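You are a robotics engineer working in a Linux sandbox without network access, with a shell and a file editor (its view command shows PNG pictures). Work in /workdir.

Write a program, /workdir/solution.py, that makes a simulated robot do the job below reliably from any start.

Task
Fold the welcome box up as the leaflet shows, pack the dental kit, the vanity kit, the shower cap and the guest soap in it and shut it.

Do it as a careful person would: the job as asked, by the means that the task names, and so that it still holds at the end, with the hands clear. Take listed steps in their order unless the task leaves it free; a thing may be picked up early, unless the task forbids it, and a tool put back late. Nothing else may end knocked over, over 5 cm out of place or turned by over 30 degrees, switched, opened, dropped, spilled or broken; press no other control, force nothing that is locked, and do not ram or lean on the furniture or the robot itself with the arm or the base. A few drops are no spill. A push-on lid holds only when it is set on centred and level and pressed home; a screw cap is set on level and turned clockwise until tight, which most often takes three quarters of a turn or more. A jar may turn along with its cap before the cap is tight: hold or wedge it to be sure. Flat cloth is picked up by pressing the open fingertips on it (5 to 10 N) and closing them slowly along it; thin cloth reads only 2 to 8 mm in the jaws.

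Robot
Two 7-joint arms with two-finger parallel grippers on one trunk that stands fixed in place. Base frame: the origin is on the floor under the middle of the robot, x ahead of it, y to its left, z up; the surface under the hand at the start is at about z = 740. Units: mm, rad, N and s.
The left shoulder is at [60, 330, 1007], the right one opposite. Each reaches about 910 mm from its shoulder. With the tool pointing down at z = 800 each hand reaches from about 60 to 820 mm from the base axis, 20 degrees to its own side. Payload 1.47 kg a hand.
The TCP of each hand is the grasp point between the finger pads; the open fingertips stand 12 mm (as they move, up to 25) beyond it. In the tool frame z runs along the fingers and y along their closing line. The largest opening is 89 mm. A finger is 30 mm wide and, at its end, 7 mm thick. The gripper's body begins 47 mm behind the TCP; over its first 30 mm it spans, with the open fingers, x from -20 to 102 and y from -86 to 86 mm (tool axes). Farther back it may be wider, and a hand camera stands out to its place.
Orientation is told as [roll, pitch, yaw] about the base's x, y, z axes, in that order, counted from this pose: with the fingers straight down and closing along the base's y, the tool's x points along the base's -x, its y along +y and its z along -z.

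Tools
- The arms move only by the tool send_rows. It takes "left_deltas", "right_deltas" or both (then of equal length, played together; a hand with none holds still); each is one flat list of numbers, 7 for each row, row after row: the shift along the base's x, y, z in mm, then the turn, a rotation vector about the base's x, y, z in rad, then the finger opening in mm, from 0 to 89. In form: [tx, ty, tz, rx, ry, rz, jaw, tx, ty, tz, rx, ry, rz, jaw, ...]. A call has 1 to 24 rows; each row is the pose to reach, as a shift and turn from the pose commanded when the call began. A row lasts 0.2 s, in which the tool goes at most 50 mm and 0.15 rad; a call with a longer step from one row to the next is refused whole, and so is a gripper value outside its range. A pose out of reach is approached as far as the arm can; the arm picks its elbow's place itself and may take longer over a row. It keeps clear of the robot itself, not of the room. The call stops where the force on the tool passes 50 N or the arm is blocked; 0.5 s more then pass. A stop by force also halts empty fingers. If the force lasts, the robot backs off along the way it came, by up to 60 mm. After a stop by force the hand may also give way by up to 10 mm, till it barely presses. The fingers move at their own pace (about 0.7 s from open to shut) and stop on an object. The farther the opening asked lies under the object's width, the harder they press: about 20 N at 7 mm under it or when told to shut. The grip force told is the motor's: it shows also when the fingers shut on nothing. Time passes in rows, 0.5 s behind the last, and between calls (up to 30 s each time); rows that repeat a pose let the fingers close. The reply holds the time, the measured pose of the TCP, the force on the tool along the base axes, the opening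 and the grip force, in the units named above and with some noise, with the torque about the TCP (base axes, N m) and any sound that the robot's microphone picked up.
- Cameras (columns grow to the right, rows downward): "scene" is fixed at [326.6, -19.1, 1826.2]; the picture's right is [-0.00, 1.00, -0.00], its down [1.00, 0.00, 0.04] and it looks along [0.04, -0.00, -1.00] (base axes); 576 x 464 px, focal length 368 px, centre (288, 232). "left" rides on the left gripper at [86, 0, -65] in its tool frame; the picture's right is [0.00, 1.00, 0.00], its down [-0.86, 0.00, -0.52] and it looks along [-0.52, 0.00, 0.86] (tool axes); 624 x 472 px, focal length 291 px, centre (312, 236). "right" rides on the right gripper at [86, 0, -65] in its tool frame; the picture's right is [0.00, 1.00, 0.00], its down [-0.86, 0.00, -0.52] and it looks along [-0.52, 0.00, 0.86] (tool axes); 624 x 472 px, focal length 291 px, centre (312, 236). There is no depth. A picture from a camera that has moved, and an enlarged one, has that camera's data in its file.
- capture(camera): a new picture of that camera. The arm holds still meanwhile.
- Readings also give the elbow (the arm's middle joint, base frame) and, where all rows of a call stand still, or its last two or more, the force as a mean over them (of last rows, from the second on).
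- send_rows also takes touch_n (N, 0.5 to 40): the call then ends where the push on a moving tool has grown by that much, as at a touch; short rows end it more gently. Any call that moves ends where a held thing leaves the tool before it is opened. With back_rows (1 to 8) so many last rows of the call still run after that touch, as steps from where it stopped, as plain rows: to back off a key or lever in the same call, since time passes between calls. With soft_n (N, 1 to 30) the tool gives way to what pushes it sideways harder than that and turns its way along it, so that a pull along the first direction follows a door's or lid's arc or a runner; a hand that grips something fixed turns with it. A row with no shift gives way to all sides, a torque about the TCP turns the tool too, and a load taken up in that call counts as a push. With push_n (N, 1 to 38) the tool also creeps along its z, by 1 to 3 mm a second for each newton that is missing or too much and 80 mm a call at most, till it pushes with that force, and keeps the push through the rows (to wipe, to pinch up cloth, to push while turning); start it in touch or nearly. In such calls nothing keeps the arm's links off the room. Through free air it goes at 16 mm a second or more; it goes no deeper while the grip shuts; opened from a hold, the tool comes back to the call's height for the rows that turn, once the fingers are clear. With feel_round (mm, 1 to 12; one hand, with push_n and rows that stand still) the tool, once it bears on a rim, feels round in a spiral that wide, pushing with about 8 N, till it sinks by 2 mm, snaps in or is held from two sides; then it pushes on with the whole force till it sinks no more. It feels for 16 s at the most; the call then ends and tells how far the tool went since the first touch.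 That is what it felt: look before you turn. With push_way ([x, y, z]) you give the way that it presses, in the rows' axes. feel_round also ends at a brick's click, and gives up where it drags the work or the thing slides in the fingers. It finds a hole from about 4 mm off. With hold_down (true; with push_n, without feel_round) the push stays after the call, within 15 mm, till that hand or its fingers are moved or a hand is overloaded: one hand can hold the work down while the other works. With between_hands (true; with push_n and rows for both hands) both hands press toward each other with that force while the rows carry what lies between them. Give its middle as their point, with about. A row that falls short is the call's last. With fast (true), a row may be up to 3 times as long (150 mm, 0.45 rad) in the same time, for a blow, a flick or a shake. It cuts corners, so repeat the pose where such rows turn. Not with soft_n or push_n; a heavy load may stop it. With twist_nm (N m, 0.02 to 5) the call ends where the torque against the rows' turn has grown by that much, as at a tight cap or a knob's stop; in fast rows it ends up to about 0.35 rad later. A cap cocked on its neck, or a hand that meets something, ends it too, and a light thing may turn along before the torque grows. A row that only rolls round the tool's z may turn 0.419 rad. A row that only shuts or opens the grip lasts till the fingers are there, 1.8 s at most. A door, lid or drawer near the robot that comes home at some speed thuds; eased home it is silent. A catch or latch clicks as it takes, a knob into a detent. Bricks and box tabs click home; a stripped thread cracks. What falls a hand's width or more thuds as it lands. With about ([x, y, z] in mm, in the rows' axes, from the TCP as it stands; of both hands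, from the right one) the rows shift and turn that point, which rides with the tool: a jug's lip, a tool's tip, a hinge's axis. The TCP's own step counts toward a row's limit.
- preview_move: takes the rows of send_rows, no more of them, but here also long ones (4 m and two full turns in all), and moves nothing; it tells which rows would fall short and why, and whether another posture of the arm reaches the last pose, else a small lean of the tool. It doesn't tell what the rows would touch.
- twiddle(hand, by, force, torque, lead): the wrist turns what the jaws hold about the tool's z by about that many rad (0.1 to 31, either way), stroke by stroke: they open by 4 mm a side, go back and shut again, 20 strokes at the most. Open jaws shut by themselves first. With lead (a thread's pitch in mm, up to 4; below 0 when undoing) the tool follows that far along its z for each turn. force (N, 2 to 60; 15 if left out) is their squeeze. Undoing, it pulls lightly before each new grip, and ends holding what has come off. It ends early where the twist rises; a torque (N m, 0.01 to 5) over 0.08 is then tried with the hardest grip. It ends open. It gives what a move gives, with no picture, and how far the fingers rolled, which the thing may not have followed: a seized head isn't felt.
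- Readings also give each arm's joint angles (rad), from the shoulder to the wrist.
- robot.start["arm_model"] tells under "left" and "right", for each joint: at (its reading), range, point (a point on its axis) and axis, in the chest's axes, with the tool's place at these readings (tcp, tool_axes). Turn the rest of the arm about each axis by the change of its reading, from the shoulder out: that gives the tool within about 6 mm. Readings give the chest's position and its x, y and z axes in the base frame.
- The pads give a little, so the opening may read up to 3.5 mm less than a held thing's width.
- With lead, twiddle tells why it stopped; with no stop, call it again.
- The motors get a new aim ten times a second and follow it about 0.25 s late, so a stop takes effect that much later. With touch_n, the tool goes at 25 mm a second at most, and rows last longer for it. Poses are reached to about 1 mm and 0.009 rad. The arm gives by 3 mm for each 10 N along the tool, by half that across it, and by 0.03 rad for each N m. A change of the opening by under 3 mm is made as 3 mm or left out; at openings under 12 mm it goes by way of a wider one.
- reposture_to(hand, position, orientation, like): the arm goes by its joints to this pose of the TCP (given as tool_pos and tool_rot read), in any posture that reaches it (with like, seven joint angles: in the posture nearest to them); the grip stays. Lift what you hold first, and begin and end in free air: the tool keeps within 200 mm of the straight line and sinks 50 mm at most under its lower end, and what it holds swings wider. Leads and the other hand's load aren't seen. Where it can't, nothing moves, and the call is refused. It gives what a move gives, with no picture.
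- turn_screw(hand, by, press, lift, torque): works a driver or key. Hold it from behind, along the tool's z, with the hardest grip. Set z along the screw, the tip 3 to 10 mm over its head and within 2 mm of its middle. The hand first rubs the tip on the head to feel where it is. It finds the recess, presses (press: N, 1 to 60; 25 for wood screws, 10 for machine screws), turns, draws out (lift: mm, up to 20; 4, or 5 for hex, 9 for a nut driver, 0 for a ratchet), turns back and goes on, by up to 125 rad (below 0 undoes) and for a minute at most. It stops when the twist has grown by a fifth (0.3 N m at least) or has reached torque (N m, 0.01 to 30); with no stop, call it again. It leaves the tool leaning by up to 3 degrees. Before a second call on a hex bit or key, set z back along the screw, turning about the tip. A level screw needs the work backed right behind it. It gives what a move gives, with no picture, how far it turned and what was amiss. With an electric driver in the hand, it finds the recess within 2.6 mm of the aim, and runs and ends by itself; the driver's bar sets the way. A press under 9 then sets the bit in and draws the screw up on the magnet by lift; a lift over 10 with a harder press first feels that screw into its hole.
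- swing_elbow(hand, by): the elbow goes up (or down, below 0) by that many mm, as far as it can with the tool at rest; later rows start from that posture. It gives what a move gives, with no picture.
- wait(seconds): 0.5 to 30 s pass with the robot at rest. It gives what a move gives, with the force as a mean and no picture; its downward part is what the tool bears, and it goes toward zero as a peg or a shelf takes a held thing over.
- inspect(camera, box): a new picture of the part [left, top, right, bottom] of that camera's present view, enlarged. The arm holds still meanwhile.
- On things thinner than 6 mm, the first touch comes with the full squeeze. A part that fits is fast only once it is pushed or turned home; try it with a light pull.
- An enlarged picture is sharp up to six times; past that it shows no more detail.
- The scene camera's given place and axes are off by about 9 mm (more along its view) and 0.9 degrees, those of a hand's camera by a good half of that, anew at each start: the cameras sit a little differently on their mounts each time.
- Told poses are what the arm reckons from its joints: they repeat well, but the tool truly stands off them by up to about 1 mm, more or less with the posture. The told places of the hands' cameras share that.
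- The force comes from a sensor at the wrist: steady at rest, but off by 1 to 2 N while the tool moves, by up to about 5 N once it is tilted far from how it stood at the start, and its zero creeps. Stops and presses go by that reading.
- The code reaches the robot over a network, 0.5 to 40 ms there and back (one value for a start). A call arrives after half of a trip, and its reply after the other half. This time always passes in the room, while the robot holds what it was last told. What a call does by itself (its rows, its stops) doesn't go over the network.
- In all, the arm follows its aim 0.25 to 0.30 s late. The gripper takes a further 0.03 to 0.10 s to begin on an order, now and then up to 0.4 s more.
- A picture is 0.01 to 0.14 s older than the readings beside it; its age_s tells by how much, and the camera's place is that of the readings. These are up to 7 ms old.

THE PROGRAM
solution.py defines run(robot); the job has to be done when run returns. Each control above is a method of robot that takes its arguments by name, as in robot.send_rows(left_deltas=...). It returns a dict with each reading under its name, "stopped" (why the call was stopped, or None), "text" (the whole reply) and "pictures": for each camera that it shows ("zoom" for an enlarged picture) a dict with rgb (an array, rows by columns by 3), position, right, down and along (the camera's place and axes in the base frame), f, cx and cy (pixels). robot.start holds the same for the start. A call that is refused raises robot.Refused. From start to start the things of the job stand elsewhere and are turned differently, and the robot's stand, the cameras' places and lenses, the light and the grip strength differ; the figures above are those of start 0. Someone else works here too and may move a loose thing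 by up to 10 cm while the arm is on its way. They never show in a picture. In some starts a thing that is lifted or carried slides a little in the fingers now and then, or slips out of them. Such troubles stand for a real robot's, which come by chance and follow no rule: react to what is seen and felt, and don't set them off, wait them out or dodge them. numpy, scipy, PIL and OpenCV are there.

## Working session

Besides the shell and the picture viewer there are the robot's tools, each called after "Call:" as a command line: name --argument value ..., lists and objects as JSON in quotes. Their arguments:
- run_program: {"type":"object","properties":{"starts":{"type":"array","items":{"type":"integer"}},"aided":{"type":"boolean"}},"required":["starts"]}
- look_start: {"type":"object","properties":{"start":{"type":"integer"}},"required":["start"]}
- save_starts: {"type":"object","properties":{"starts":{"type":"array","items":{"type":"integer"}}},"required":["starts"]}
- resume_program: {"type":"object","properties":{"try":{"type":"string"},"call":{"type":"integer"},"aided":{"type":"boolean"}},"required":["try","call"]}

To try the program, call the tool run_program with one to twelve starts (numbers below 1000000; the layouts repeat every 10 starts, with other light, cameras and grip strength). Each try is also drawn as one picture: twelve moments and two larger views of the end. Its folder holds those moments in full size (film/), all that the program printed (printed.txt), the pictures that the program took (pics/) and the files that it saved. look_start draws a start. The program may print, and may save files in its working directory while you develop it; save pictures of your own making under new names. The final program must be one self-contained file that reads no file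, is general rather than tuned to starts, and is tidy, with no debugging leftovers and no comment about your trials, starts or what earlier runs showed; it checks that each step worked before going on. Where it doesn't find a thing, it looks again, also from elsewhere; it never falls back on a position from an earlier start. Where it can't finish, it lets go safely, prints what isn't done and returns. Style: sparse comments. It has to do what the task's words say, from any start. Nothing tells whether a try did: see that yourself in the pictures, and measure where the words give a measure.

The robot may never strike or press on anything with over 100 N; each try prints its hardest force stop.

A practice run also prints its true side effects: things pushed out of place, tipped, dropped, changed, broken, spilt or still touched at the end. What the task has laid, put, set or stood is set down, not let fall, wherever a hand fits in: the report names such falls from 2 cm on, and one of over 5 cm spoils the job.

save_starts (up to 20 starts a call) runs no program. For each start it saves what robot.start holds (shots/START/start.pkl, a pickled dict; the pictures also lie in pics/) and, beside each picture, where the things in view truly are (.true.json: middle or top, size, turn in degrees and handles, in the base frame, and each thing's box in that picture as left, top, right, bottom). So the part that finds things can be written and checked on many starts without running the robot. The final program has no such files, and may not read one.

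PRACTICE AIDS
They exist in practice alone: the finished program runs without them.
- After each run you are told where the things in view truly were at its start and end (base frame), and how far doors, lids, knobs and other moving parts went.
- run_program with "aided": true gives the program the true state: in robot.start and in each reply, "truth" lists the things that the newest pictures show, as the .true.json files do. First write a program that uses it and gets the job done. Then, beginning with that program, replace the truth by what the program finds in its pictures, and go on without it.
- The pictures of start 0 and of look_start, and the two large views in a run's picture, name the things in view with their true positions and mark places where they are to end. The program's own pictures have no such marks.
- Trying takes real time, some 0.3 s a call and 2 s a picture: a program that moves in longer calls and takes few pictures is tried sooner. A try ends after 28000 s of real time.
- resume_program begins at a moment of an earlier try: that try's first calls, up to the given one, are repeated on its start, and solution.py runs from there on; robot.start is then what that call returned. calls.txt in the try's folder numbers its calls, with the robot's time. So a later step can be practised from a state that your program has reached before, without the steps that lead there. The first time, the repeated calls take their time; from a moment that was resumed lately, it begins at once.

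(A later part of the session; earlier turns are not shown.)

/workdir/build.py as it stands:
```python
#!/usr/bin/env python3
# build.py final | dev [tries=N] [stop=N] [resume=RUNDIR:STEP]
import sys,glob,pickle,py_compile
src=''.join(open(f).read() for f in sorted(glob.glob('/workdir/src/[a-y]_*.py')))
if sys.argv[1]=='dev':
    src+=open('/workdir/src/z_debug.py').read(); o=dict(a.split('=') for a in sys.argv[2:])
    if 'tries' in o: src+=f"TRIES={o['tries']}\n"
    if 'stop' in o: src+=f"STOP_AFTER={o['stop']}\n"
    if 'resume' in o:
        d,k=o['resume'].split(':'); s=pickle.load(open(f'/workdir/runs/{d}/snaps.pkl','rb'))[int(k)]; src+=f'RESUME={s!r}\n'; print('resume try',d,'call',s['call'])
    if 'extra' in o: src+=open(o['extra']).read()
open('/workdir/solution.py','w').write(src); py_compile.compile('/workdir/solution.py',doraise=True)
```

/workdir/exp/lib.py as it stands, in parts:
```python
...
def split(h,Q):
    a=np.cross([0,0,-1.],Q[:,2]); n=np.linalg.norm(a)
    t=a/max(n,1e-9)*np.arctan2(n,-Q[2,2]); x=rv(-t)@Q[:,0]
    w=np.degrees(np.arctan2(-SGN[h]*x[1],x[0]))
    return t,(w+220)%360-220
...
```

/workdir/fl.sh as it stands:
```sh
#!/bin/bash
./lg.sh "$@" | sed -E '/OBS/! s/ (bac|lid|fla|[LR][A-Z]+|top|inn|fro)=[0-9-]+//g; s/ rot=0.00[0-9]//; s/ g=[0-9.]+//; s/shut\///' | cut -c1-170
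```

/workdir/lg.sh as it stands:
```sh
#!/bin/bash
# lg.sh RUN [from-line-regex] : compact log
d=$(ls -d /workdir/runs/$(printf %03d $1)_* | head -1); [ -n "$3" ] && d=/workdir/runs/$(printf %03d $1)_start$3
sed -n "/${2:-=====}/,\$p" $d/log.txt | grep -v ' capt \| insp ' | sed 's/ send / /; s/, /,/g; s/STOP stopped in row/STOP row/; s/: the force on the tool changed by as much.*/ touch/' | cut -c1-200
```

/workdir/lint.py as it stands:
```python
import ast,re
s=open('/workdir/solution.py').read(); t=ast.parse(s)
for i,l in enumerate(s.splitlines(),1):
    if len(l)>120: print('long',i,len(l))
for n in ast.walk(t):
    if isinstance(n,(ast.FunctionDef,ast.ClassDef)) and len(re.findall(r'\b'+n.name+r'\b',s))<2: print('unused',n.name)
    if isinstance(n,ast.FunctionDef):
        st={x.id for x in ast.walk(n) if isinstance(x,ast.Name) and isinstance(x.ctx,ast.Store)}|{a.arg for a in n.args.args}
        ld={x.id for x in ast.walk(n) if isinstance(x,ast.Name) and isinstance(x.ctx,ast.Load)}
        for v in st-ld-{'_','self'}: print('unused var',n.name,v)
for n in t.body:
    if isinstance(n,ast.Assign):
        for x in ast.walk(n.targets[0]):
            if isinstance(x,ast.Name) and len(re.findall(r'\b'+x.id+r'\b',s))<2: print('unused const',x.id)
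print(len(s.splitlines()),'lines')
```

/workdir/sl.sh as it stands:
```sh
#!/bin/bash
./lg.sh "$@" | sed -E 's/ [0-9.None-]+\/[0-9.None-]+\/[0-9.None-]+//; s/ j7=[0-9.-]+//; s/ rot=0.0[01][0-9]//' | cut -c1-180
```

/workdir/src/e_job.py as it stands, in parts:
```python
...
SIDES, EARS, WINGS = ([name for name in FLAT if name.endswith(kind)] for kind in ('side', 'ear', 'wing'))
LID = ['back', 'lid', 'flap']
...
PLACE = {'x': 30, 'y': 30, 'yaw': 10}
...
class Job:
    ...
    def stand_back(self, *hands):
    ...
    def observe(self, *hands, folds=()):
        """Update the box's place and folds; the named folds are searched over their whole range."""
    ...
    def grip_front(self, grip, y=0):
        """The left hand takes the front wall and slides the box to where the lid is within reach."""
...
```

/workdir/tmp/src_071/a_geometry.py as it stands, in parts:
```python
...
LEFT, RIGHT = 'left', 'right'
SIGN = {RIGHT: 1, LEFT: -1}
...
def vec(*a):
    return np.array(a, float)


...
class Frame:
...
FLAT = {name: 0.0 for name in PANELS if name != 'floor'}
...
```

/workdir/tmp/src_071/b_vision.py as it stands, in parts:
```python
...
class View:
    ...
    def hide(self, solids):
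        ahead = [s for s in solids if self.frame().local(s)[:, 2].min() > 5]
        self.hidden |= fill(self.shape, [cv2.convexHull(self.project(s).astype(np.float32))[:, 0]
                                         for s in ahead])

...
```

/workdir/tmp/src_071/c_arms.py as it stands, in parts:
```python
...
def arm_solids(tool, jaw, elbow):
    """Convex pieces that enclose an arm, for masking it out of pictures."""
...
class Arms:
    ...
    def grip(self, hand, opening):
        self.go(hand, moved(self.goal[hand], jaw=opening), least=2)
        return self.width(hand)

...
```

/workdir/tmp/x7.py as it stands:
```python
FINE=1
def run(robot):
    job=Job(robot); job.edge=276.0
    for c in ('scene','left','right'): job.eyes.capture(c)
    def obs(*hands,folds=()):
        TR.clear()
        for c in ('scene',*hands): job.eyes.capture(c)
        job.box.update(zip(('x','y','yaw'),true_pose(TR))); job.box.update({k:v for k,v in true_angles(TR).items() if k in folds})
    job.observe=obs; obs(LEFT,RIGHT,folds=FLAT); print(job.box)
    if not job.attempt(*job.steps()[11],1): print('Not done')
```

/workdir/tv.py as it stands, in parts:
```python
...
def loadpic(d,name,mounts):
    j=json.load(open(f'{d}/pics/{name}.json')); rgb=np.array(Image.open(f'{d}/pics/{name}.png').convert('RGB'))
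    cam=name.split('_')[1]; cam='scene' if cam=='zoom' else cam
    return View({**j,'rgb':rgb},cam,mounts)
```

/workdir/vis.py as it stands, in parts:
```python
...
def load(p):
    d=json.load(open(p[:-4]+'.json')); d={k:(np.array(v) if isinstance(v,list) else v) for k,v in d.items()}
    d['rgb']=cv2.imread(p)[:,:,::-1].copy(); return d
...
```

Call:
resume_program --try "064_start52" --call 340 --aided true

```text
start 52: the program ran to its end; ended at 667 s after 43 calls; force stops 0; side effects: none; picture: runs/084_start52/film.png
truly, at the start (base frame, mm): welcome box middle [588.0, 59.0, 741.0], turned -149.0 degrees; dental kit middle [590.0, -317.0, 749.0], turned -55.0 degrees; welcome box inside top [588.0, 58.0, 742.0], turned -149.0 degrees; vanity kit middle [416.0, -156.0, 749.0], turned -4.0 degrees; shower cap middle [693.0, 366.0, 749.0], turned 111.0 degrees; guest soap middle [580.0, 298.0, 749.0], turned -32.0 degrees; welcome box inner wall middle [509.0, 189.0, 741.0], turned to -0.0 degrees (shut 90.0, open 0.0); welcome box wall top middle [523.0, 165.0, 741.0], turned to -0.0 degrees (shut 90.0, open 0.0); welcome box right front ear middle [434.0, 79.0, 741.0], turned to -0.0 degrees (shut 90.0, open 0.0); welcome box front wall middle [538.0, 141.0, 741.0], turned to -0.0 degrees (shut 90.0, open 0.0); welcome box right back ear middle [533.0, -85.0, 741.0], turned to 0.0 degrees (shut 90.0, open 0.0); welcome box right lid wing middle [591.0, -163.0, 741.0], turned to 0.0 degrees (shut 90.0, open 0.0); welcome box right side middle [484.0, -4.0, 741.0], turned to 0.0 degrees (shut 90.0, open 0.0); welcome box left front ear middle [642.0, 205.0, 741.0], turned to -0.0 degrees (shut 90.0, open 0.0); welcome box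 back wall middle [638.0, -23.0, 741.0], turned to -0.0 degrees (shut 90.0, open 0.0); welcome box lid middle [685.0, -101.0, 741.0], turned to 0.0 degrees (shut 90.0, open 0.0)
truly, at the end (base frame, mm): welcome box middle [448.0, -3.0, 741.0], turned -89.0 degrees; welcome box right lid wing middle [452.0, -95.0, 772.0], turned to 93.4 degrees (shut 90.0, open 0.0); welcome box right side middle [450.0, -100.0, 767.0], turned to 89.3 degrees (shut 90.0, open 0.0); welcome box left lid wing middle [449.0, 88.0, 772.0], turned to 94.3 degrees (shut 90.0, open 0.0); welcome box left side middle [447.0, 93.0, 767.0], turned to 89.3 degrees (shut 90.0, open 0.0); welcome box lid middle [454.0, -3.0, 792.0], turned to 93.1 degrees (shut 90.0, open 0.0); welcome box wall top middle [381.0, -5.0, 793.0], turned to 90.3 degrees (shut 90.0, open 0.0); welcome box back wall middle [519.0, -2.0, 767.0], turned to 87.7 degrees (shut 90.0, open 0.0); welcome box lid flap middle [387.0, -4.0, 769.0], turned to 86.8 degrees (shut 90.0, open 0.0); welcome box inner wall middle [384.0, -4.0, 767.0], turned to 88.9 degrees (shut 90.0, open 0.0); welcome box front wall middle [378.0, -5.0, 767.0], turned to 89.5 degrees (shut 90.0, open 0.0)
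truly, parts that move: welcome box inner wall turns from 90 (shut) to 0 (open) degrees: -0 at the start, -0 to 95.8 on the way, 88.9 at the end; welcome box wall top turns from 90 (shut) to 0 (open) degrees: -0 at the start, -0 to 103.3 on the way, 90.3 at the end; welcome box right front ear turns from 90 (shut) to 0 (open) degrees: -0 at the start, -8.7 to 157.4 on the way, 89.6 at the end; welcome box front wall turns from 90 (shut) to 0 (open) degrees: -0 at the start, -0 to 90.6 on the way, 89.5 at the end; welcome box right back ear turns from 90 (shut) to 0 (open) degrees: 0 at the start, -8.7 to 157.5 on the way, 89.5 at the end; welcome box right lid wing turns from 90 (shut) to 0 (open) degrees: 0 at the start, -6 to 157.9 on the way, 93.4 at the end; welcome box right side turns from 90 (shut) to 0 (open) degrees: 0 at the start, 0 to 141.9 on the way, 89.3 at the end; welcome box left front ear turns from 90 (shut) to 0 (open) degrees: -0 at the start, -7.1 to 161.2 on the way, 89.6 at the end
end {'fro': 90, 'top': 90, 'inn': 89, 'bac': 88, 'lid': 93, 'fla': 87, 'RS': 89, 'RW': 93, 'RBE': 90, 'LS': 89, 'LW': 94, 'LBE': 90}
```

```bash
cd /workdir && ./fl.sh 84 '^[0-9]'
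```

```text
   OBS [434.6,3.2,-92.9] err [0.2,1.2,-0.2] bac=48/48 lid=43/43 fla=72/70 LFE=99/90
   OBS [434.6,3.1,-92.9] err [0.2,1.1,-0.2] bac=48/48 lid=43/43 fla=72/70
312 561.3 grip_front/approach |l [362,98,834] F=[-0.1,0.1,-0.1] w=31.7 BOX=[434.3,2.3,-92.8] 48.3/42.7/69.9
   OBS [436.1,2.6,-93.0] err [1.8,0.3,-0.1] 
315 563.0 grip_front |l [370,71,791] F=[0.2,0.2,0.1] w=31.7 BOX=[434.4,2.2,-92.8] 48.3/42.7/None
316 564.4 grip_front/grip |l [370,71,791] F=[0.3,0.4,0.1] w=6.8  BOX=[434.6,2.2,-92.8] 48.1/42.5/None
317 565.6 grip_front |l [393,65,790] F=[0.0,0.5,0.3] w=6.8  BOX=[459.8,-1.0,-90.0] 48.1/42.5/None
318 566.7 leave_front/grip |l [392,65,791] F=[0.1,0.0,0.0] w=17.6  BOX=[459.8,-1.2,-90.1] 48.1/42.5/None
319 569.5 bring_lid_back/leave_front |l [606,187,862] F=[0.7,0.0,-0.1] w=0.0  BOX=[458.4,-0.9,-89.6] 47.9/42.3/69.9
320 572.5 bring_lid_back |r [367,60,785] F=[-1.9,-1.6,0.2] w=0.0  BOX=[458.6,-0.8,-89.7] 47.9/42.3/None j7=2.84
321 576.4 bring_lid_back |l [605,69,813] F=[-0.2,0.9,0.0] w=0.0  BOX=[458.7,-0.7,-89.6] 47.9/42.3/69.9
322 581.8 bring_lid_back |l [506,70,840] F=[2.7,0.6,0.8] w=0.0 BOX=[457.4,-0.7,-89.7] 90.5/51.8/72.1
323 584.0 bring_lid_back |l [474,70,863] F=[4.7,0.3,2.0] w=0.0 BOX=[455.0,-1.2,-90.5] 90.5/51.9/74.7
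324 587.8 bring_lid_back |r [489,-253,962] F=[-0.6,0.9,0.5] w=88.9 BOX=[454.3,-2.0,-89.9] 85.7/60.0/62.1 j7=1.38 rot=0.011
   OBS [455.5,-1.7,-90.5] err [1.2,0.3,-0.6] LBE=81/90
327 594.4 bring_lid_back |r [448,-76,902] F=[-2.0,1.6,3.9] w=51.9 BOX=[454.1,-2.0,-90.0] 84.3/61.8/62.1 j7=-2.14
328 597.2 bring_lid_back |r [411,-77,858] F=[-1.7,1.4,3.9] w=42.9 BOX=[454.1,-2.0,-90.0] None/66.1/67.8 j7=-3.03
329 600.7 tuck_flap |l [551,-30,794] F=[0.5,0.3,-0.1] w=0.0  BOX=[454.3,-2.0,-90.1] 85.1/66.0/68.8
330 601.9 tuck_flap |l [542,-30,795] F=[1.5,0.5,0.5] w=0.0 BOX=[450.7,-2.0,-89.9] 85.5/64.6/76.4
331 603.6 tuck_flap |r [410,-78,846] F=[-3.8,1.3,4.7] w=32.3 BOX=[449.9,-3.0,-88.5] 85.9/71.4/112.3 j7=-3.06
332 605.5 tuck_flap |r [402,-78,828] F=[-2.5,1.4,4.3] w=32.3 BOX=[449.8,-4.0,-88.2] 86.7/77.2/104.1 j7=-2.97
333 607.7 tuck_flap |r [397,-76,830] F=[-1.4,1.5,3.6] w=49.5 BOX=[448.3,-3.3,-88.9] 86.9/81.3/94.0 j7=-2.52
334 609.0 tuck_flap |l [556,15,862] F=[0.2,-0.1,0.1] w=0.0  BOX=[448.3,-3.3,-88.9] 86.9/81.3/94.0
335 610.4 press_lid |l [426,19,844] F=[0.1,0.5,0.0] w=0.0  BOX=[448.4,-3.2,-89.0] 86.9/81.3/94.0
336 612.1 press_lid |l [426,19,820] F=[0.3,-0.3,1.2] w=0.0 BOX=[448.4,-3.2,-89.0] 87.7/92.8/87.1
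337 613.9 shut |r [396,-176,855] F=[-1.7,1.7,3.6] w=49.5  BOX=[448.4,-3.2,-88.9] 87.7/93.1/86.8 j7=-2.41
338 622.4 wait wait  BOX=[448.4,-3.2,-88.9] 87.7/93.1/86.8
339 623.8 shut |l [425,19,837] F=[0.0,0.1,-0.3] w=0.0  BOX=[448.4,-3.2,-89.0] 87.7/93.1/86.8
340 629.2 stand_back |r [471,-242,962] F=[-0.6,0.6,0.7] w=88.9 |l [485,254,962] F=[-0.1,0.1,-0.1] w=88.9  BOX=[448.4,-3.0,-89.1] 87.7/93.1/86.8 j7=0.83
341 630.6 stand_back |r [485,-254,962] F=[-1.0,1.1,0.5] w=88.9  BOX=[448.4,-3.0,-89.1] 87.7/93.1/86.8 j7=1.49
342 634.5 repo unwind/swing_to
   OBS [448.1,-2.6,-89.4] err [-0.3,0.5,-0.3] bac=86/88 lid=100/93 fla=87/87 LW=88/94
346 667.4 wait wait  BOX=[448.4,-3.0,-89.1] 87.7/93.1/86.8
```

```bash
cd /workdir; ./build.py dev extra=tmp/x7.py
```

```text
(no output)
```

Call:
resume_program --try "071_start114" --call 344 --aided true

```text
start 114: the program ran to its end; ended at 601 s after 41 calls; force stops 2, the hardest at 60 N; side effects: none; picture: runs/085_start114/film.png
truly, at the start (base frame, mm): welcome box middle [511.0, -1.0, 741.0], turned -123.0 degrees; dental kit middle [603.0, -432.0, 749.0], turned 5.0 degrees; welcome box inside top [512.0, -2.0, 742.0], turned -123.0 degrees; vanity kit middle [442.0, -257.0, 749.0], turned -66.0 degrees; shower cap middle [447.0, 244.0, 749.0], turned -160.0 degrees; guest soap middle [655.0, 248.0, 749.0], turned -12.0 degrees; welcome box left front ear middle [498.0, 153.0, 741.0], turned to -0.0 degrees (shut 90.0, open 0.0); welcome box front wall middle [431.0, 51.0, 741.0], turned to -0.0 degrees (shut 90.0, open 0.0); welcome box wall top middle [408.0, 67.0, 741.0], turned to -0.0 degrees (shut 90.0, open 0.0); welcome box inner wall middle [384.0, 82.0, 741.0], turned to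 -0.0 degrees (shut 90.0, open 0.0); welcome box left side middle [578.0, 101.0, 741.0], turned to 0.0 degrees (shut 90.0, open 0.0); welcome box right side middle [444.0, -103.0, 741.0], turned to 0.0 degrees (shut 90.0, open 0.0); welcome box right back ear middle [524.0, -155.0, 741.0], turned to 0.0 degrees (shut 90.0, open 0.0); welcome box left back ear middle [658.0, 48.0, 741.0], turned to 0.0 degrees (shut 90.0, open 0.0); welcome box right front ear middle [364.0, -50.0, 741.0], turned to -0.0 degrees (shut 90.0, open 0.0); welcome box back wall middle [591.0, -54.0, 741.0], turned to -0.0 degrees (shut 90.0, open 0.0)
truly, at the end (base frame, mm): welcome box right lid wing middle [437.0, -92.0, 772.0], turned to 92.7 degrees (shut 90.0, open 0.0); welcome box right side middle [434.0, -97.0, 767.0], turned to 89.8 degrees (shut 90.0, open 0.0); welcome box left lid wing middle [438.0, 90.0, 772.0], turned to 94.6 degrees (shut 90.0, open 0.0); welcome box left side middle [436.0, 95.0, 767.0], turned to 89.8 degrees (shut 90.0, open 0.0); welcome box lid middle [441.0, -1.0, 792.0], turned to 93.0 degrees (shut 90.0, open 0.0); welcome box back wall middle [506.0, -2.0, 767.0], turned to 87.7 degrees (shut 90.0, open 0.0); welcome box wall top middle [368.0, 0.0, 793.0], turned to 94.5 degrees (shut 90.0, open 0.0); welcome box lid flap middle [374.0, 0.0, 769.0], turned to 86.9 degrees (shut 90.0, open 0.0); welcome box inner wall middle [371.0, 0.0, 767.0], turned to 84.7 degrees (shut 90.0, open 0.0); welcome box front wall middle [365.0, 0.0, 767.0], turned to 89.5 degrees (shut 90.0, open 0.0)
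truly, parts that move: welcome box left front ear turns from 90 (shut) to 0 (open) degrees: -0 at the start, -12.1 to 160.7 on the way, 89.6 at the end; welcome box front wall turns from 90 (shut) to 0 (open) degrees: -0 at the start, -0 to 90.6 on the way, 89.5 at the end; welcome box wall top turns from 90 (shut) to 0 (open) degrees: -0 at the start, -0 to 103 on the way, 94.5 at the end; welcome box inner wall turns from 90 (shut) to 0 (open) degrees: -0 at the start, -0 to 102.8 on the way, 84.7 at the end; welcome box left side turns from 90 (shut) to 0 (open) degrees: 0 at the start, 0 to 143.6 on the way, 89.8 at the end; welcome box right side turns from 90 (shut) to 0 (open) degrees: 0 at the start, 0 to 143.6 on the way, 89.8 at the end; welcome box right back ear turns from 90 (shut) to 0 (open) degrees: 0 at the start, -12 to 158.5 on the way, 89.5 at the end; welcome box left back ear turns from 90 (shut) to 0 (open) degrees: 0 at the start, -12 to 159.6 on the way, 89.5 at the end
{'front': 89.5, 'top': 95.7, 'inner': 83.5, 'back': 17.1, 'lid': 0.0, 'flap': 0.0, 'right side': 89.8, 'right wing': 93.0, 'right front ear': 0.0, 'right back ear': 89.6, 'left side': 89.8, 'left wing': 95.2, 'left front ear': 0.0, 'left back ear': 90.0, 'x': np.float64(430.4), 'y': np.float64(10.6), 'yaw': np.float64(-93.15358974408258)}
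```

```bash
cd /workdir && ./fl.sh 85 '^[0-9]'
```

```text
10 536.0 grip_front/approach |l [359,106,833] F=[0.6,-1.2,0.6] w=31.9 BOX=[430.4,10.6,-93.2] 17.1/None/None
13 537.3 grip_front |l [367,79,791] F=[0.4,-0.7,0.5] w=31.9 BOX=[430.4,10.6,-93.2] 17.1/-1.8/None
14 538.7 grip_front/grip |l [367,79,791] F=[0.0,-0.9,0.3] w=6.8  BOX=[430.6,10.6,-93.2] 17.2/-1.8/None
15 539.9 grip_front |l [374,65,791] F=[0.1,-0.6,0.5] w=6.8  BOX=[441.0,0.0,-90.0] 17.4/-1.8/None
16 546.0 bring_lid_over |r [655,-76,819] F=[1.0,-1.2,-0.2] w=0.0 BOX=[441.7,0.8,-89.6] 34.6/-0.6/55.2 j7=-0.92
17 548.0 bring_lid_over |r [557,-76,899] F=[0.9,0.0,-0.7] w=0.0 BOX=[441.0,0.0,-90.0] 76.3/5.3/55.2 j7=-1.02
18 550.6 bring_lid_over |r [472,-74,919] F=[0.8,0.5,1.1] w=45.9 BOX=[441.0,0.0,-90.0] 90.5/17.7/68.0 j7=-1.99
19 551.8 leave_front/grip |l [374,65,791] F=[0.0,-0.9,0.4] w=17.7 BOX=[441.0,0.0,-90.0] 90.5/17.6/68.7
20 554.7 bring_lid_over/leave_front |l [586,188,863] F=[-0.1,-0.9,0.4] w=0.0 BOX=[438.3,-0.0,-90.8] 90.5/15.9/72.4
21 556.3 bring_lid_over |r [449,-75,908] F=[0.2,0.9,0.8] w=43.1 BOX=[438.3,-0.0,-90.8] 90.5/26.8/82.7 j7=-2.30
22 557.9 bring_lid_over |r [428,-75,894] F=[0.2,0.3,0.4] w=43.1 BOX=[438.1,-0.0,-90.7] 90.5/37.5/84.5 j7=-2.56
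23 559.5 bring_lid_over |r [411,-75,876] F=[-0.1,-0.1,0.4] w=43.1 BOX=[438.3,-0.0,-90.1] 90.4/48.9/84.4 j7=-2.82
24 560.9 bring_lid_over |r [398,-75,858] F=[0.1,0.3,0.6] w=43.1 BOX=[440.0,0.0,-90.0] 90.4/59.7/79.5 j7=-3.05
25 563.1 tuck_flap |l [537,-28,795] F=[0.2,-1.0,0.6] w=0.0 BOX=[440.7,-0.0,-89.9] 90.2/60.1/77.5
26 565.0 tuck_flap |l [527,-28,795] F=[1.3,-1.0,0.3] w=0.0 BOX=[439.7,-0.0,-89.9] 90.5/59.5/79.8
27 568.4 tuck_flap |r [396,-76,846] F=[-2.2,0.2,1.1] w=32.9 BOX=[439.0,0.0,-90.0] 89.0/66.5/111.5 j7=-2.55
28 571.0 tuck_flap |r [390,-76,828] F=[-1.1,-0.1,0.4] w=32.5 BOX=[438.6,-0.3,-89.7] 89.1/74.1/107.3 j7=-2.61
29 572.5 tuck_flap |r [385,-74,831] F=[1.0,-0.1,0.3] w=49.3 BOX=[435.2,-0.8,-90.6] 87.7/79.0/95.4 j7=-2.27
30 573.9 tuck_flap |l [542,17,862] F=[-0.1,-0.8,0.5] w=0.0  BOX=[435.3,-1.0,-90.8] 86.9/80.3/94.2
31 576.0 press_lid |l [412,20,844] F=[0.1,-1.1,0.2] w=0.0 BOX=[435.2,-1.0,-90.7] 86.9/80.8/94.1
32 577.8 press_lid |l [412,20,820] F=[-0.3,-0.4,0.7] w=0.0 BOX=[435.2,-1.0,-90.7] 87.7/92.9/87.0
33 579.4 shut |r [384,-175,855] F=[0.2,0.3,-0.3] w=48.7  BOX=[435.2,-1.0,-90.6] 87.7/93.0/86.9 j7=-2.22
34 587.9 wait wait  BOX=[435.2,-1.0,-90.6] 87.7/93.0/86.9
35 590.1 shut |l [411,20,836] F=[-0.1,-0.7,0.2] w=0.0  BOX=[435.2,-1.0,-90.7] 87.7/93.0/86.9
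36 595.5 stand_back |r [458,-241,961] F=[0.1,-0.2,-0.6] w=88.7 |l [471,254,961] F=[-0.1,-0.7,0.3] w=88.3  BOX=[435.1,-1.1,-90.6] 87.7/93.0/86.9 j7=0.88
37 596.9 stand_back |r [472,-253,961] F=[0.0,0.0,-0.6] w=88.7  BOX=[435.1,-1.1,-90.6] 87.7/93.0/86.9 j7=1.50
38 600.8 repo unwind/swing_to
```

```bash
cd /workdir; cat tv.py; cat src/b_vision.py | head -190
```

```text
import json,pickle,glob,sys
from PIL import Image
exec(''.join(open(f).read() for f in sorted(glob.glob('/workdir/src/[a-y]_*.py'))))
def rundir(n,s=None): return sorted(glob.glob(f'/workdir/runs/{n:03d}_start{"*" if s is None else s}'))[0]
def loadpic(d,name,mounts):
    j=json.load(open(f'{d}/pics/{name}.json')); rgb=np.array(Image.open(f'{d}/pics/{name}.png').convert('RGB'))
    cam=name.split('_')[1]; cam='scene' if cam=='zoom' else cam
    return View({**j,'rgb':rgb},cam,mounts)

# ---------------------------------------------------------------- vision

def sample(image, uv):
    uv = (uv - 0.5).astype(np.float32)
    return cv2.remap(image, uv[..., 0], uv[..., 1], cv2.INTER_LINEAR)


def fill(shape, polygons):
    mask = np.zeros(shape, np.uint8)
    for p in polygons:
        cv2.fillPoly(mask, [np.round((np.clip(p, -3000, 3000) - 0.5) * 16).astype(np.int32)], 1, shift=4)
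    return mask


class View:
    """A picture, with the camera's mounting error taken from the shared table of mounts."""

    def __init__(self, picture, camera, mounts):
        self.camera, self.mounts = camera, mounts
        self.rgb = np.asarray(picture['rgb'], np.float32)
        self.shape = self.rgb.shape[:2]
        self.told = Frame(vec(*picture['position']),
                          np.stack([picture[k] for k in ('right', 'down', 'along')], 1))
        self.f, self.centre = picture['f'], vec(picture['cx'], picture['cy'])
        self.hidden = np.zeros(self.shape, np.uint8)
        r, g, b = cv2.split(cv2.GaussianBlur(self.rgb, (0, 0), 0.8))
        self.teal = (g + b) / 2 - r
        self.is_card = ((np.minimum(g, b) - r) / (r + g + b + 25) > 0.085).astype(np.uint8)

    def mount(self, state):
        return [(state or {}).get((self.camera, i), self.mounts[self.camera, i]) for i in range(8)]

    def frame(self, state=None):
        m = self.mount(state)
        return Frame(self.told.point(*m[:3]), self.told.R @ rot(m[3:6]))

    def project(self, points, state=None):
        p = self.frame(state).local(points)
        p = p[..., :2] / np.maximum(p[..., 2:], 5)
        zoom, bulge = self.mount(state)[6:]
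        radius = np.minimum((p ** 2).sum(-1, keepdims=True), 2)
        return self.centre + self.f * p * (1 + (zoom + bulge * radius) / 100)

    def silhouette(self, faces, state=None):
        return fill(self.shape, [self.project(face, state) for face in faces])

    def hide(self, solids):
        ahead = [s for s in solids if self.frame().local(s)[:, 2].min() > 5]
        self.hidden |= fill(self.shape, [cv2.convexHull(self.project(s).astype(np.float32))[:, 0]
                                         for s in ahead])

    def tints(self):
        """Log red/green, blue/green and brightness, each against the bare table."""
        uv = self.project(table_grid(380, 800, -500, 500, 10))
        colours = sample(self.rgb, uv)[sample(1 - self.hidden, uv) > 0]
        total = colours.sum(1)
        grey = (np.abs(colours - total[:, None] / 3).max(1) < 0.06 * total) & (total > 150)
        table = np.median(colours[grey], 0) if grey.any() else vec(125, 117, 107)
        r, g, b = cv2.split(np.log((cv2.GaussianBlur(self.rgb, (0, 0), 0.8) + 4) / (table + 4)))
        return r - g, b - g, g


def rim_weights(faces, spacing=5):
    """Points along all edges, as weights of the corners, and each edge's two ends."""
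    rows, ends, first = [], [], 0
    total = sum(len(face) for face in faces)
    for face in faces:
        for i in range(len(face)):
            j = (i + 1) % len(face)
            n = int(np.linalg.norm(face[i] - face[j]) / spacing)
            for t in (np.arange(n) + 0.5) / max(n, 1):
                rows.append(np.zeros(total))
                rows[-1][[first + i, first + j]] = 1 - t, t
                ends.append((first + i, first + j))
        first += len(face)
    return np.array(rows), np.array(ends)


def match_outline(view, image, faces, state, reach, contrast):
    """Where the image steps down across the model's outline, searched within reach mm."""
    W, ends = rim_weights(faces)
    corners = np.vstack(faces)
    depth = view.frame(state).local(W @ corners)[:, 2]
    uv, at = view.project(W @ corners, state), view.project(corners, state)
    normal = (at[ends[:, 1]] - at[ends[:, 0]])[:, ::-1] * (1, -1)
    normal /= np.linalg.norm(normal, axis=1, keepdims=True) + 1e-9
    mask = view.silhouette(faces, state).astype(np.float32)
    probe = sample(mask, uv[:, None] + normal[:, None] * vec(-5, -2.5, 2.5, 5)[:, None]) > 0.5
    normal[probe[:, 2]] *= -1
    keep = (probe[:, 0] == probe[:, 1]) & (probe[:, 1] != probe[:, 2]) & (probe[:, 2] == probe[:, 3])
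    keep &= (depth > 30) & (uv > 6).all(1) & (uv < vec(*view.shape[::-1]) - 6).all(1)
    keep &= sample(view.hidden, uv[:, None])[:, 0] == 0
    if not keep.any():
        return None
    W, uv, normal, scale = W[keep], uv[keep], normal[keep], depth[keep] / view.f
    span = np.clip(reach / scale, 3, 50)
    steps = np.arange(-int(span.max()) - 3, int(span.max()) + 4.0)
    profile = sample(image, uv[:, None] + normal[:, None] * steps[:, None])
    drop = (profile[:, :-4] + profile[:, 1:-3] - profile[:, 3:-1] - profile[:, 4:]) / 2
    steps = steps[2:-2]
    near = np.abs(steps) <= span[:, None]
    peak = np.zeros_like(near)
    peak[:, 1:-1] = (drop[:, 1:-1] >= drop[:, :-2]) & (drop[:, 1:-1] > drop[:, 2:])
    score = np.where(near & peak, drop * (1 - 0.5 * np.abs(steps) / span[:, None]), 0)
    k, row = np.clip(score.argmax(1), 1, len(steps) - 2), np.arange(len(uv))
    a, b, c = drop[row, k - 1], drop[row, k], drop[row, k + 1]
    found = (score.max(1) > 0) & (b > contrast)
    shift = steps[k] + np.clip(0.5 * (a - c) / np.minimum(a - 2 * b + c, -1e-6), -1, 1)
    return W, uv, normal, scale, shift * scale, found


def fit_outline(pictures, faces_of, state, free, reaches=(14, 8, 5, 3, 2.5)):
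    """Adjust the free entries of state (name: spread) to outlines in (view, image, contrast).

    Returns the new state and the share of the visible outline that agrees with it.
    """
    names, prior, state = list(free), dict(state), dict(state)
    spread = vec(*free.values())
    share = 0
    for reach in reaches:
        A, b, total = [], [], 0
        for view, image, contrast in pictures:
            eye = view.frame(state).origin
            match = match_outline(view, image, faces_of(state, eye), state, reach, contrast)
            if match is None:
                continue
            W, uv, normal, scale, shift, found = match
            total += len(found)
            J = np.zeros((len(uv), len(names)))
            for i, name in enumerate(names):
                if not isinstance(name, tuple) or name[0] == view.camera:
                    moved = {**state, name: state[name] + 0.05}
                    d = view.project(W @ np.vstack(faces_of(moved, eye)), moved) - uv
                    J[:, i] = (d * normal).sum(1) * scale / 0.05
            A.append(J[found])
            b.append(shift[found])
        if sum(map(len, b)) < 8:
            return prior, 0.0
        A, b = np.vstack(A), np.concatenate(b)
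        pull = vec(*[prior[n] - state[n] for n in names])
        step = np.zeros(len(names))
        for width in reach * vec(0.8, 0.6, 0.4, 0.3, 0.3):
            w = 0.3 / (1 + ((b - A @ step) / width) ** 2) ** 2
            step = np.linalg.solve((A.T * w) @ A + np.diag(spread ** -2), (A.T * w) @ b + pull / spread ** 2)
        state.update({n: state[n] + d for n, d in zip(names, step)})
        share = np.sum(np.abs(b - A @ step) < 1.5) / total
    return state, share


def fit_box(views, state, free, **options):
    return fit_outline([(v, v.teal, 12) for v in views], box_faces, state, free, **options)


def table_grid(x0, x1, y0, y1, step, z=TABLE):
    x, y = np.meshgrid(np.arange(x0, x1, step), np.arange(y0, y1, step), indexing='ij')
    return np.stack([x, y, np.full(x.shape, z)], -1)


def map_cells(points):
    return (points[:, 1::-1] + (650, -100)) / 5


def distance_map(outlines):
    """How far each place on the table is from the outlines."""
    return 5 * cv2.distanceTransform(1 - fill((180, 260), map(map_cells, outlines)), cv2.DIST_L2, 5)


def clearance(distances, points):
    return sample(distances, map_cells(points)[:, None]).min()


def item_rim(name, item):
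    top = item_faces(name, item, True)
    return rim_weights(top, 10)[0] @ top[0]


def search_box(view, state, yaws):
    """Coarse place of the box, folded as in state, anywhere on the table."""
    step = 5
    uv = view.project(table_grid(50, 1050, -650, 650, step))
    seen = sample(1 - view.hidden, uv) * (2.0 * sample(view.is_card, uv) - 1)
    best = -np.inf, state
    for yaw in yaws:
        guess = {**state, 'yaw': yaw}
        x0, y0 = state['x'] - 320, state['y'] - 320
        mask = view.silhouette(box_faces(guess, view.frame().origin))
        body = sample(mask, view.project(table_grid(x0, x0 + 640, y0, y0 + 640, step)))
        pattern = 2.0 * body - cv2.dilate(body, np.ones((9, 9), np.uint8))
        score = cv2.filter2D(seen.astype(np.float32), -1, pattern, borderType=cv2.BORDER_CONSTANT)
```

```bash
cd /workdir && cat > t_obs.py <<'E'
from tv import *
import time
class FE:
    def __init__(s,d,n,m):
        s.v={}
        for i in range(n,n+3):
            nm=glob.glob(f'{d}/pics/{i:03d}_*.png')[0].split('/')[-1][:-4]; v=loadpic(d,nm,m); s.v[v.camera]=v
        for h in SIGN:
            c=s.v[h].told; R=c.R@np.array([[0,1,0],[-.86,0,-.52],[-.52,0,.86]]); T=Frame(c.origin-R@vec(86,0,-65),R)
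            so=arm_solids(T,89,vec(150,-SIGN[h]*330,1290))
            for v in s.v.values(): v.hide(so[:3 if v.camera==h else None])
    def close_up(s,b): return s.v['scene']
    def capture(s,h): return s.v[h]
for st,n,tr,xy in ((110,285,(25.7,22),(432,8,-90)),(110,392,(29,17.5),(432,8,-90)),(110,416,(31,23),(441,0,-90)),(114,386,(20,0),(430,10,-93)),(114,419,(15,0),(435,0,-90))):
    S=pickle.load(open(f'runs/072_start{st}/snaps.pkl','rb')); m=S[max(S)]['mounts']
    j=Job.__new__(Job); j.eyes=FE(f'runs/071_start{st}',n,m)
    j.box={**dict.fromkeys(FLAT,90.),'back':36,'lid':0,'flap':54,'left wing':93,'right wing':93,**dict(zip(('x','y','yaw'),xy))}
    t=time.time(); b=j.observe(LEFT,RIGHT,folds=LID); print(st,n,tr,{k:round(b[k],1) for k in (*PLACE,*LID)},round(time.time()-t,1))
# normal open boxes and flat lids from aided runs
for d in sorted(glob.glob('runs/061_*')+glob.glob('runs/055_*'))[::2]:
    O=pickle.load(open(d+'/obs.pkl','rb')); print(d,[(o['n0'],o['folds']) for o in O if 'back' in o['folds']])
E
python3 t_obs.py; ls runs/061_start50/pics | sed -n '1,12p'; grep -n 'capt\|insp' runs/061_start50/log.txt | head -5
```

```text
110 285 (25.7, 22) {'x': np.float64(442.0), 'y': np.float64(1.5), 'yaw': np.float64(-90.1), 'back': np.float64(8.8), 'lid': np.float64(20.5), 'flap': np.float64(17.6)} 2.0
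110 392 (29, 17.5) {'x': np.float64(436.5), 'y': np.float64(8.8), 'yaw': np.float64(-89.5), 'back': np.float64(30.1), 'lid': np.float64(17.3), 'flap': np.float64(48.6)} 1.9
110 416 (31, 23) {'x': np.float64(414.5), 'y': np.float64(-5.2), 'yaw': np.float64(-96.8), 'back': np.float64(30.5), 'lid': np.float64(21.2), 'flap': np.float64(51.2)} 1.9
114 386 (20, 0) {'x': np.float64(397.7), 'y': np.float64(-7.9), 'yaw': np.float64(-87.1), 'back': np.float64(16.1), 'lid': np.float64(-1.5), 'flap': np.float64(54.9)} 2.1
114 419 (15, 0) {'x': np.float64(439.2), 'y': np.float64(0.8), 'yaw': np.float64(-89.7), 'back': np.float64(14.3), 'lid': np.float64(-1.9), 'flap': np.float64(54.7)} 2.1
runs/055_start30 [(225, ['back', 'flap', 'right wing', 'left wing']), (327, ['back', 'lid', 'flap'])]
runs/055_start32 [(214, ['back', 'flap', 'right wing', 'left wing']), (320, ['back', 'lid', 'flap'])]
runs/055_start34 [(227, ['back', 'flap', 'right wing', 'left wing']), (339, ['back', 'lid', 'flap'])]
runs/055_start39 [(197, ['back', 'flap', 'right wing', 'left wing']), (301, ['back', 'lid', 'flap'])]
runs/061_start50 [(225, ['back', 'flap', 'right wing', 'left wing']), (330, ['back', 'lid', 'flap'])]
runs/061_start55 [(256, ['back', 'flap', 'right wing', 'left wing']), (362, ['back', 'lid', 'flap']), (369, ['back', 'lid', 'flap']), (376, ['back', 'lid', 'flap']), (383, ['back', 'lid', 'flap'])]
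3:2 2.6 capt survey/capture
4:3 2.6 insp survey/close_up
6:5 5.4 capt look_from/capture
9:8 11.6 capt look_from/capture
11:10 13.3 capt look_from/capturels: cannot access 'runs/061_start50/pics': No such file or directory
```

```bash
cd /workdir && python3 - <<'E'
s=open('t_obs.py').read()
s=s[:s.index('for st,n,tr')]
s+='''
def triples(d):
    f=[x.split('/')[-1][:-4].split('_') for x in sorted(glob.glob(d+'/pics/*.png'))]; k={int(a):b for a,b in f}
    return [n for n in k if k[n]=='zoom' and k.get(n+1)=='left' and k.get(n+2)=='right']
for st in (110,114): print(st,triples(f'runs/071_start{st}'))
def go(st,n,xy,folds,**prior):
    S=pickle.load(open(f'runs/072_start{st}/snaps.pkl','rb')); m=S[max(S)]['mounts']
    j=Job.__new__(Job); j.eyes=FE(f'runs/071_start{st}',n,m)
    j.box={**dict.fromkeys(FLAT,90.),**dict.fromkeys(LID+WINGS,0.),**prior,**dict(zip(('x','y','yaw'),xy))}
    b=j.observe(LEFT,RIGHT,folds=folds); print(st,n,{k:round(float(b[k]),1) for k in (*PLACE,*folds)})
go(110,285,(441,0,-90),LID+WINGS)
for st in (110,114):
    T=triples(f'runs/071_start{st}')
    for n in T[2:5]: go(st,n,(428,0,-91),LID+WINGS)
'''
open('t_obs2.py','w').write(s)
E
python3 t_obs2.py
```

```text
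110 [194, 216, 247, 258, 285, 313, 392, 416, 419, 440, 445, 479]
114 [219, 251, 262, 295, 386, 419, 424, 427, 444, 447, 464, 467]
110 285 {'x': 442.5, 'y': 0.8, 'yaw': -90.2, 'back': 26.2, 'lid': 19.2, 'flap': -4.6, 'right wing': 2.5, 'left wing': 0.7}
110 247 {'x': 426.2, 'y': -2.0, 'yaw': -92.6, 'back': -0.5, 'lid': 0.7, 'flap': 0.9, 'right wing': 0.4, 'left wing': -0.2}
110 258 {'x': 425.7, 'y': -1.8, 'yaw': -92.5, 'back': -0.4, 'lid': 0.6, 'flap': 0.9, 'right wing': 0.3, 'left wing': -0.4}
110 285 {'x': 442.5, 'y': 0.8, 'yaw': -90.2, 'back': 26.2, 'lid': 19.2, 'flap': -4.7, 'right wing': 2.5, 'left wing': 0.7}
114 262 {'x': 430.1, 'y': -1.8, 'yaw': -90.5, 'back': 0.0, 'lid': 0.1, 'flap': 0.4, 'right wing': 0.2, 'left wing': 0.3}
114 295 {'x': 436.6, 'y': 20.2, 'yaw': -88.6, 'back': 35.5, 'lid': 1.1, 'flap': 54.4, 'right wing': 98.3, 'left wing': 96.0}
114 386 {'x': 396.9, 'y': -7.9, 'yaw': -87.0, 'back': 15.8, 'lid': 20.8, 'flap': 16.9, 'right wing': -4.7, 'left wing': -6.7}
```

```bash
cd /workdir && cat > tmp/x10.py <<'E'
_pack=Job.pack
def pack(self,name):
    if name=='shower cap' and not TR.get('done'):
        TR['done']=1
        self.grip_front(wall_grip,150); self.arms.grip(LEFT,25); self.stand_back(LEFT); self.observe(LEFT,RIGHT)
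    _pack(self,name)
Job.pack=pack
E
./build.py dev resume=061_start52:7 extra=tmp/x10.py
```

```text
resume try 061_start52 call 231
```

Call:
resume_program --try "061_start52" --call 231 --aided true

```text
start 52: the program ran to its end; ended at 520 s after 96 calls; force stops 0; side effects: none; picture: runs/086_start52/film.png
truly, at the start (base frame, mm): welcome box middle [588.0, 59.0, 741.0], turned -149.0 degrees; dental kit middle [590.0, -317.0, 749.0], turned -55.0 degrees; welcome box inside top [588.0, 58.0, 742.0], turned -149.0 degrees; vanity kit middle [416.0, -156.0, 749.0], turned -4.0 degrees; shower cap middle [693.0, 366.0, 749.0], turned 111.0 degrees; guest soap middle [580.0, 298.0, 749.0], turned -32.0 degrees; welcome box inner wall middle [509.0, 189.0, 741.0], turned to -0.0 degrees (shut 90.0, open 0.0); welcome box wall top middle [523.0, 165.0, 741.0], turned to -0.0 degrees (shut 90.0, open 0.0); welcome box right front ear middle [434.0, 79.0, 741.0], turned to -0.0 degrees (shut 90.0, open 0.0); welcome box front wall middle [538.0, 141.0, 741.0], turned to -0.0 degrees (shut 90.0, open 0.0); welcome box right back ear middle [533.0, -85.0, 741.0], turned to 0.0 degrees (shut 90.0, open 0.0); welcome box right lid wing middle [591.0, -163.0, 741.0], turned to 0.0 degrees (shut 90.0, open 0.0); welcome box right side middle [484.0, -4.0, 741.0], turned to 0.0 degrees (shut 90.0, open 0.0); welcome box left front ear middle [642.0, 205.0, 741.0], turned to -0.0 degrees (shut 90.0, open 0.0); welcome box back wall middle [638.0, -23.0, 741.0], turned to -0.0 degrees (shut 90.0, open 0.0); welcome box lid middle [685.0, -101.0, 741.0], turned to 0.0 degrees (shut 90.0, open 0.0)
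truly, at the end (base frame, mm): welcome box middle [459.0, 79.0, 741.0], turned -90.0 degrees; dental kit middle [500.0, 81.0, 751.0], turned -89.0 degrees; welcome box inside top [460.0, 79.0, 742.0], turned -90.0 degrees; vanity kit middle [446.0, 47.0, 751.0], turned -90.0 degrees; shower cap middle [446.0, 49.0, 769.0], turned 90.0 degrees; guest soap middle [448.0, 241.0, 749.0], turned 89.0 degrees; welcome box left lid wing middle [616.0, 170.0, 828.0], turned to 94.6 degrees (shut 90.0, open 0.0); welcome box left side middle [459.0, 175.0, 767.0], turned to 89.3 degrees (shut 90.0, open 0.0); welcome box left back ear middle [527.0, 148.0, 767.0], turned to 89.6 degrees (shut 90.0, open 0.0); welcome box wall top middle [392.0, 79.0, 793.0], turned to 90.6 degrees (shut 90.0, open 0.0); welcome box lid middle [625.0, 79.0, 810.0], turned to -0.2 degrees (shut 90.0, open 0.0); welcome box lid flap middle [678.0, 79.0, 870.0], turned to 54.3 degrees (shut 90.0, open 0.0); welcome box back wall middle [550.0, 79.0, 756.0], turned to 35.7 degrees (shut 90.0, open 0.0); welcome box inner wall middle [395.0, 79.0, 767.0], turned to 88.6 degrees (shut 90.0, open 0.0); welcome box front wall middle [389.0, 79.0, 767.0], turned to 89.5 degrees (shut 90.0, open 0.0); welcome box right lid wing middle [616.0, -12.0, 828.0], turned to 93.7 degrees (shut 90.0, open 0.0)
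truly, parts that move: welcome box inner wall turns from 90 (shut) to 0 (open) degrees: -0 at the start, -0 to 95.8 on the way, 88.6 at the end; welcome box wall top turns from 90 (shut) to 0 (open) degrees: -0 at the start, -0 to 103.3 on the way, 90.6 at the end; welcome box right front ear turns from 90 (shut) to 0 (open) degrees: -0 at the start, -8.7 to 157.4 on the way, 89.6 at the end; welcome box front wall turns from 90 (shut) to 0 (open) degrees: -0 at the start, -0 to 90.6 on the way, 89.5 at the end; welcome box right back ear turns from 90 (shut) to 0 (open) degrees: 0 at the start, -8.7 to 157.5 on the way, 89 at the end; welcome box right lid wing turns from 90 (shut) to 0 (open) degrees: 0 at the start, -6 to 157.9 on the way, 93.7 at the end; welcome box right side turns from 90 (shut) to 0 (open) degrees: 0 at the start, 0 to 141.9 on the way, 89.3 at the end; welcome box left front ear turns from 90 (shut) to 0 (open) degrees: -0 at the start, -7.1 to 161.2 on the way, 89.6 at the end
Trying to pack the guest soap: the grip was lost.
Not done: pack the guest soap
end {'fro': 90, 'top': 91, 'inn': 89, 'bac': 36, 'lid': 0, 'fla': 54, 'RS': 89, 'RW': 94, 'RBE': 89, 'LS': 89, 'LW': 95, 'LBE': 90}
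```

```bash
cd /workdir && ./sl.sh 86 '===== 9' | grep '=====\|OBS\|ITEM\|grip_front\|bac=\|STOP\|NOTE' | cut -c1-150
```

```text
===== 9 pack the shower cap call 268
269 449.0 grip_front/approach |l [389,47,829] F=[-0.1,0.4,-0.2] w=31.9 
   OBS [458.2,19.2,-88.3] err [1.0,1.0,-0.6] 
272 450.6 pack/grip_front |l [390,47,780] F=[0.2,0.2,-0.2] w=31.9 
273 452.0 grip_front/grip |l [390,47,780] F=[0.2,0.2,-0.3] w=6.4 g=27.6 
274 455.4 pack/grip_front |l [392,181,780] F=[-0.2,0.0,-0.2] w=6.4 g=28.2 
   OBS [460.9,151.3,-90.3] err [1.4,2.3,-0.5] 
   ITEM shower cap left ([690.07,368.9,111.16,0.96,1.0],[-2.9,2.9,0.2,0.0])
   OBS [461.5,149.9,-90.4] err [1.9,0.9,-0.6] 
292 478.7 set_down/carry |l [447,122,792] F=[0.3,0.0,0.5] w=43.1 g=12.7  STOP row 10 (left hand) touch
   ITEM shower cap left ([446.04,119.47,89.32,0.95,0.85],[-1.0,1.5,-0.7,0.0])
===== 10 pack the guest soap call 297
299 486.6 grip_front/approach |l [394,180,829] F=[0.0,0.2,-0.1] w=32.3 
   OBS [461.7,150.2,-90.6] err [2.1,1.2,-0.8] 
302 488.2 keep_lid_off/grip_front |l [394,180,779] F=[0.1,0.1,-0.2] w=32.3 
303 489.6 grip_front/grip |l [394,180,779] F=[0.2,0.1,-0.2] w=6.4 g=28.3 
304 491.8 keep_lid_off/grip_front |l [392,110,779] F=[0.0,0.3,-0.2] w=6.4 g=27.8 
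   OBS [460.6,79.9,-90.5] err [1.3,0.9,-0.6] 
   ITEM guest soap left ([593.51,327.84,148.97,0.94,1.0],[2.5,-0.2,-0.0,0.0])
   OBS [460.8,80.0,-90.6] err [1.6,1.0,-0.6] 
319 514.5 set_down/carry |l [447,185,842] F=[0.0,-0.4,-0.2] w=34.3  STOP row 4 (left hand): the held thing left the tool; the commanded pose is now th
```

```bash
cd /workdir && ./build.py final && python3 lint.py; rm -rf tmp/src_087; cp -r src tmp/src_087; cp solution.py tmp/solution_087.py; wc -l solution.py; grep -c 'DEV ONLY' solution.py
```

```text
unused run
1647 lines
1647 solution.py
0
```

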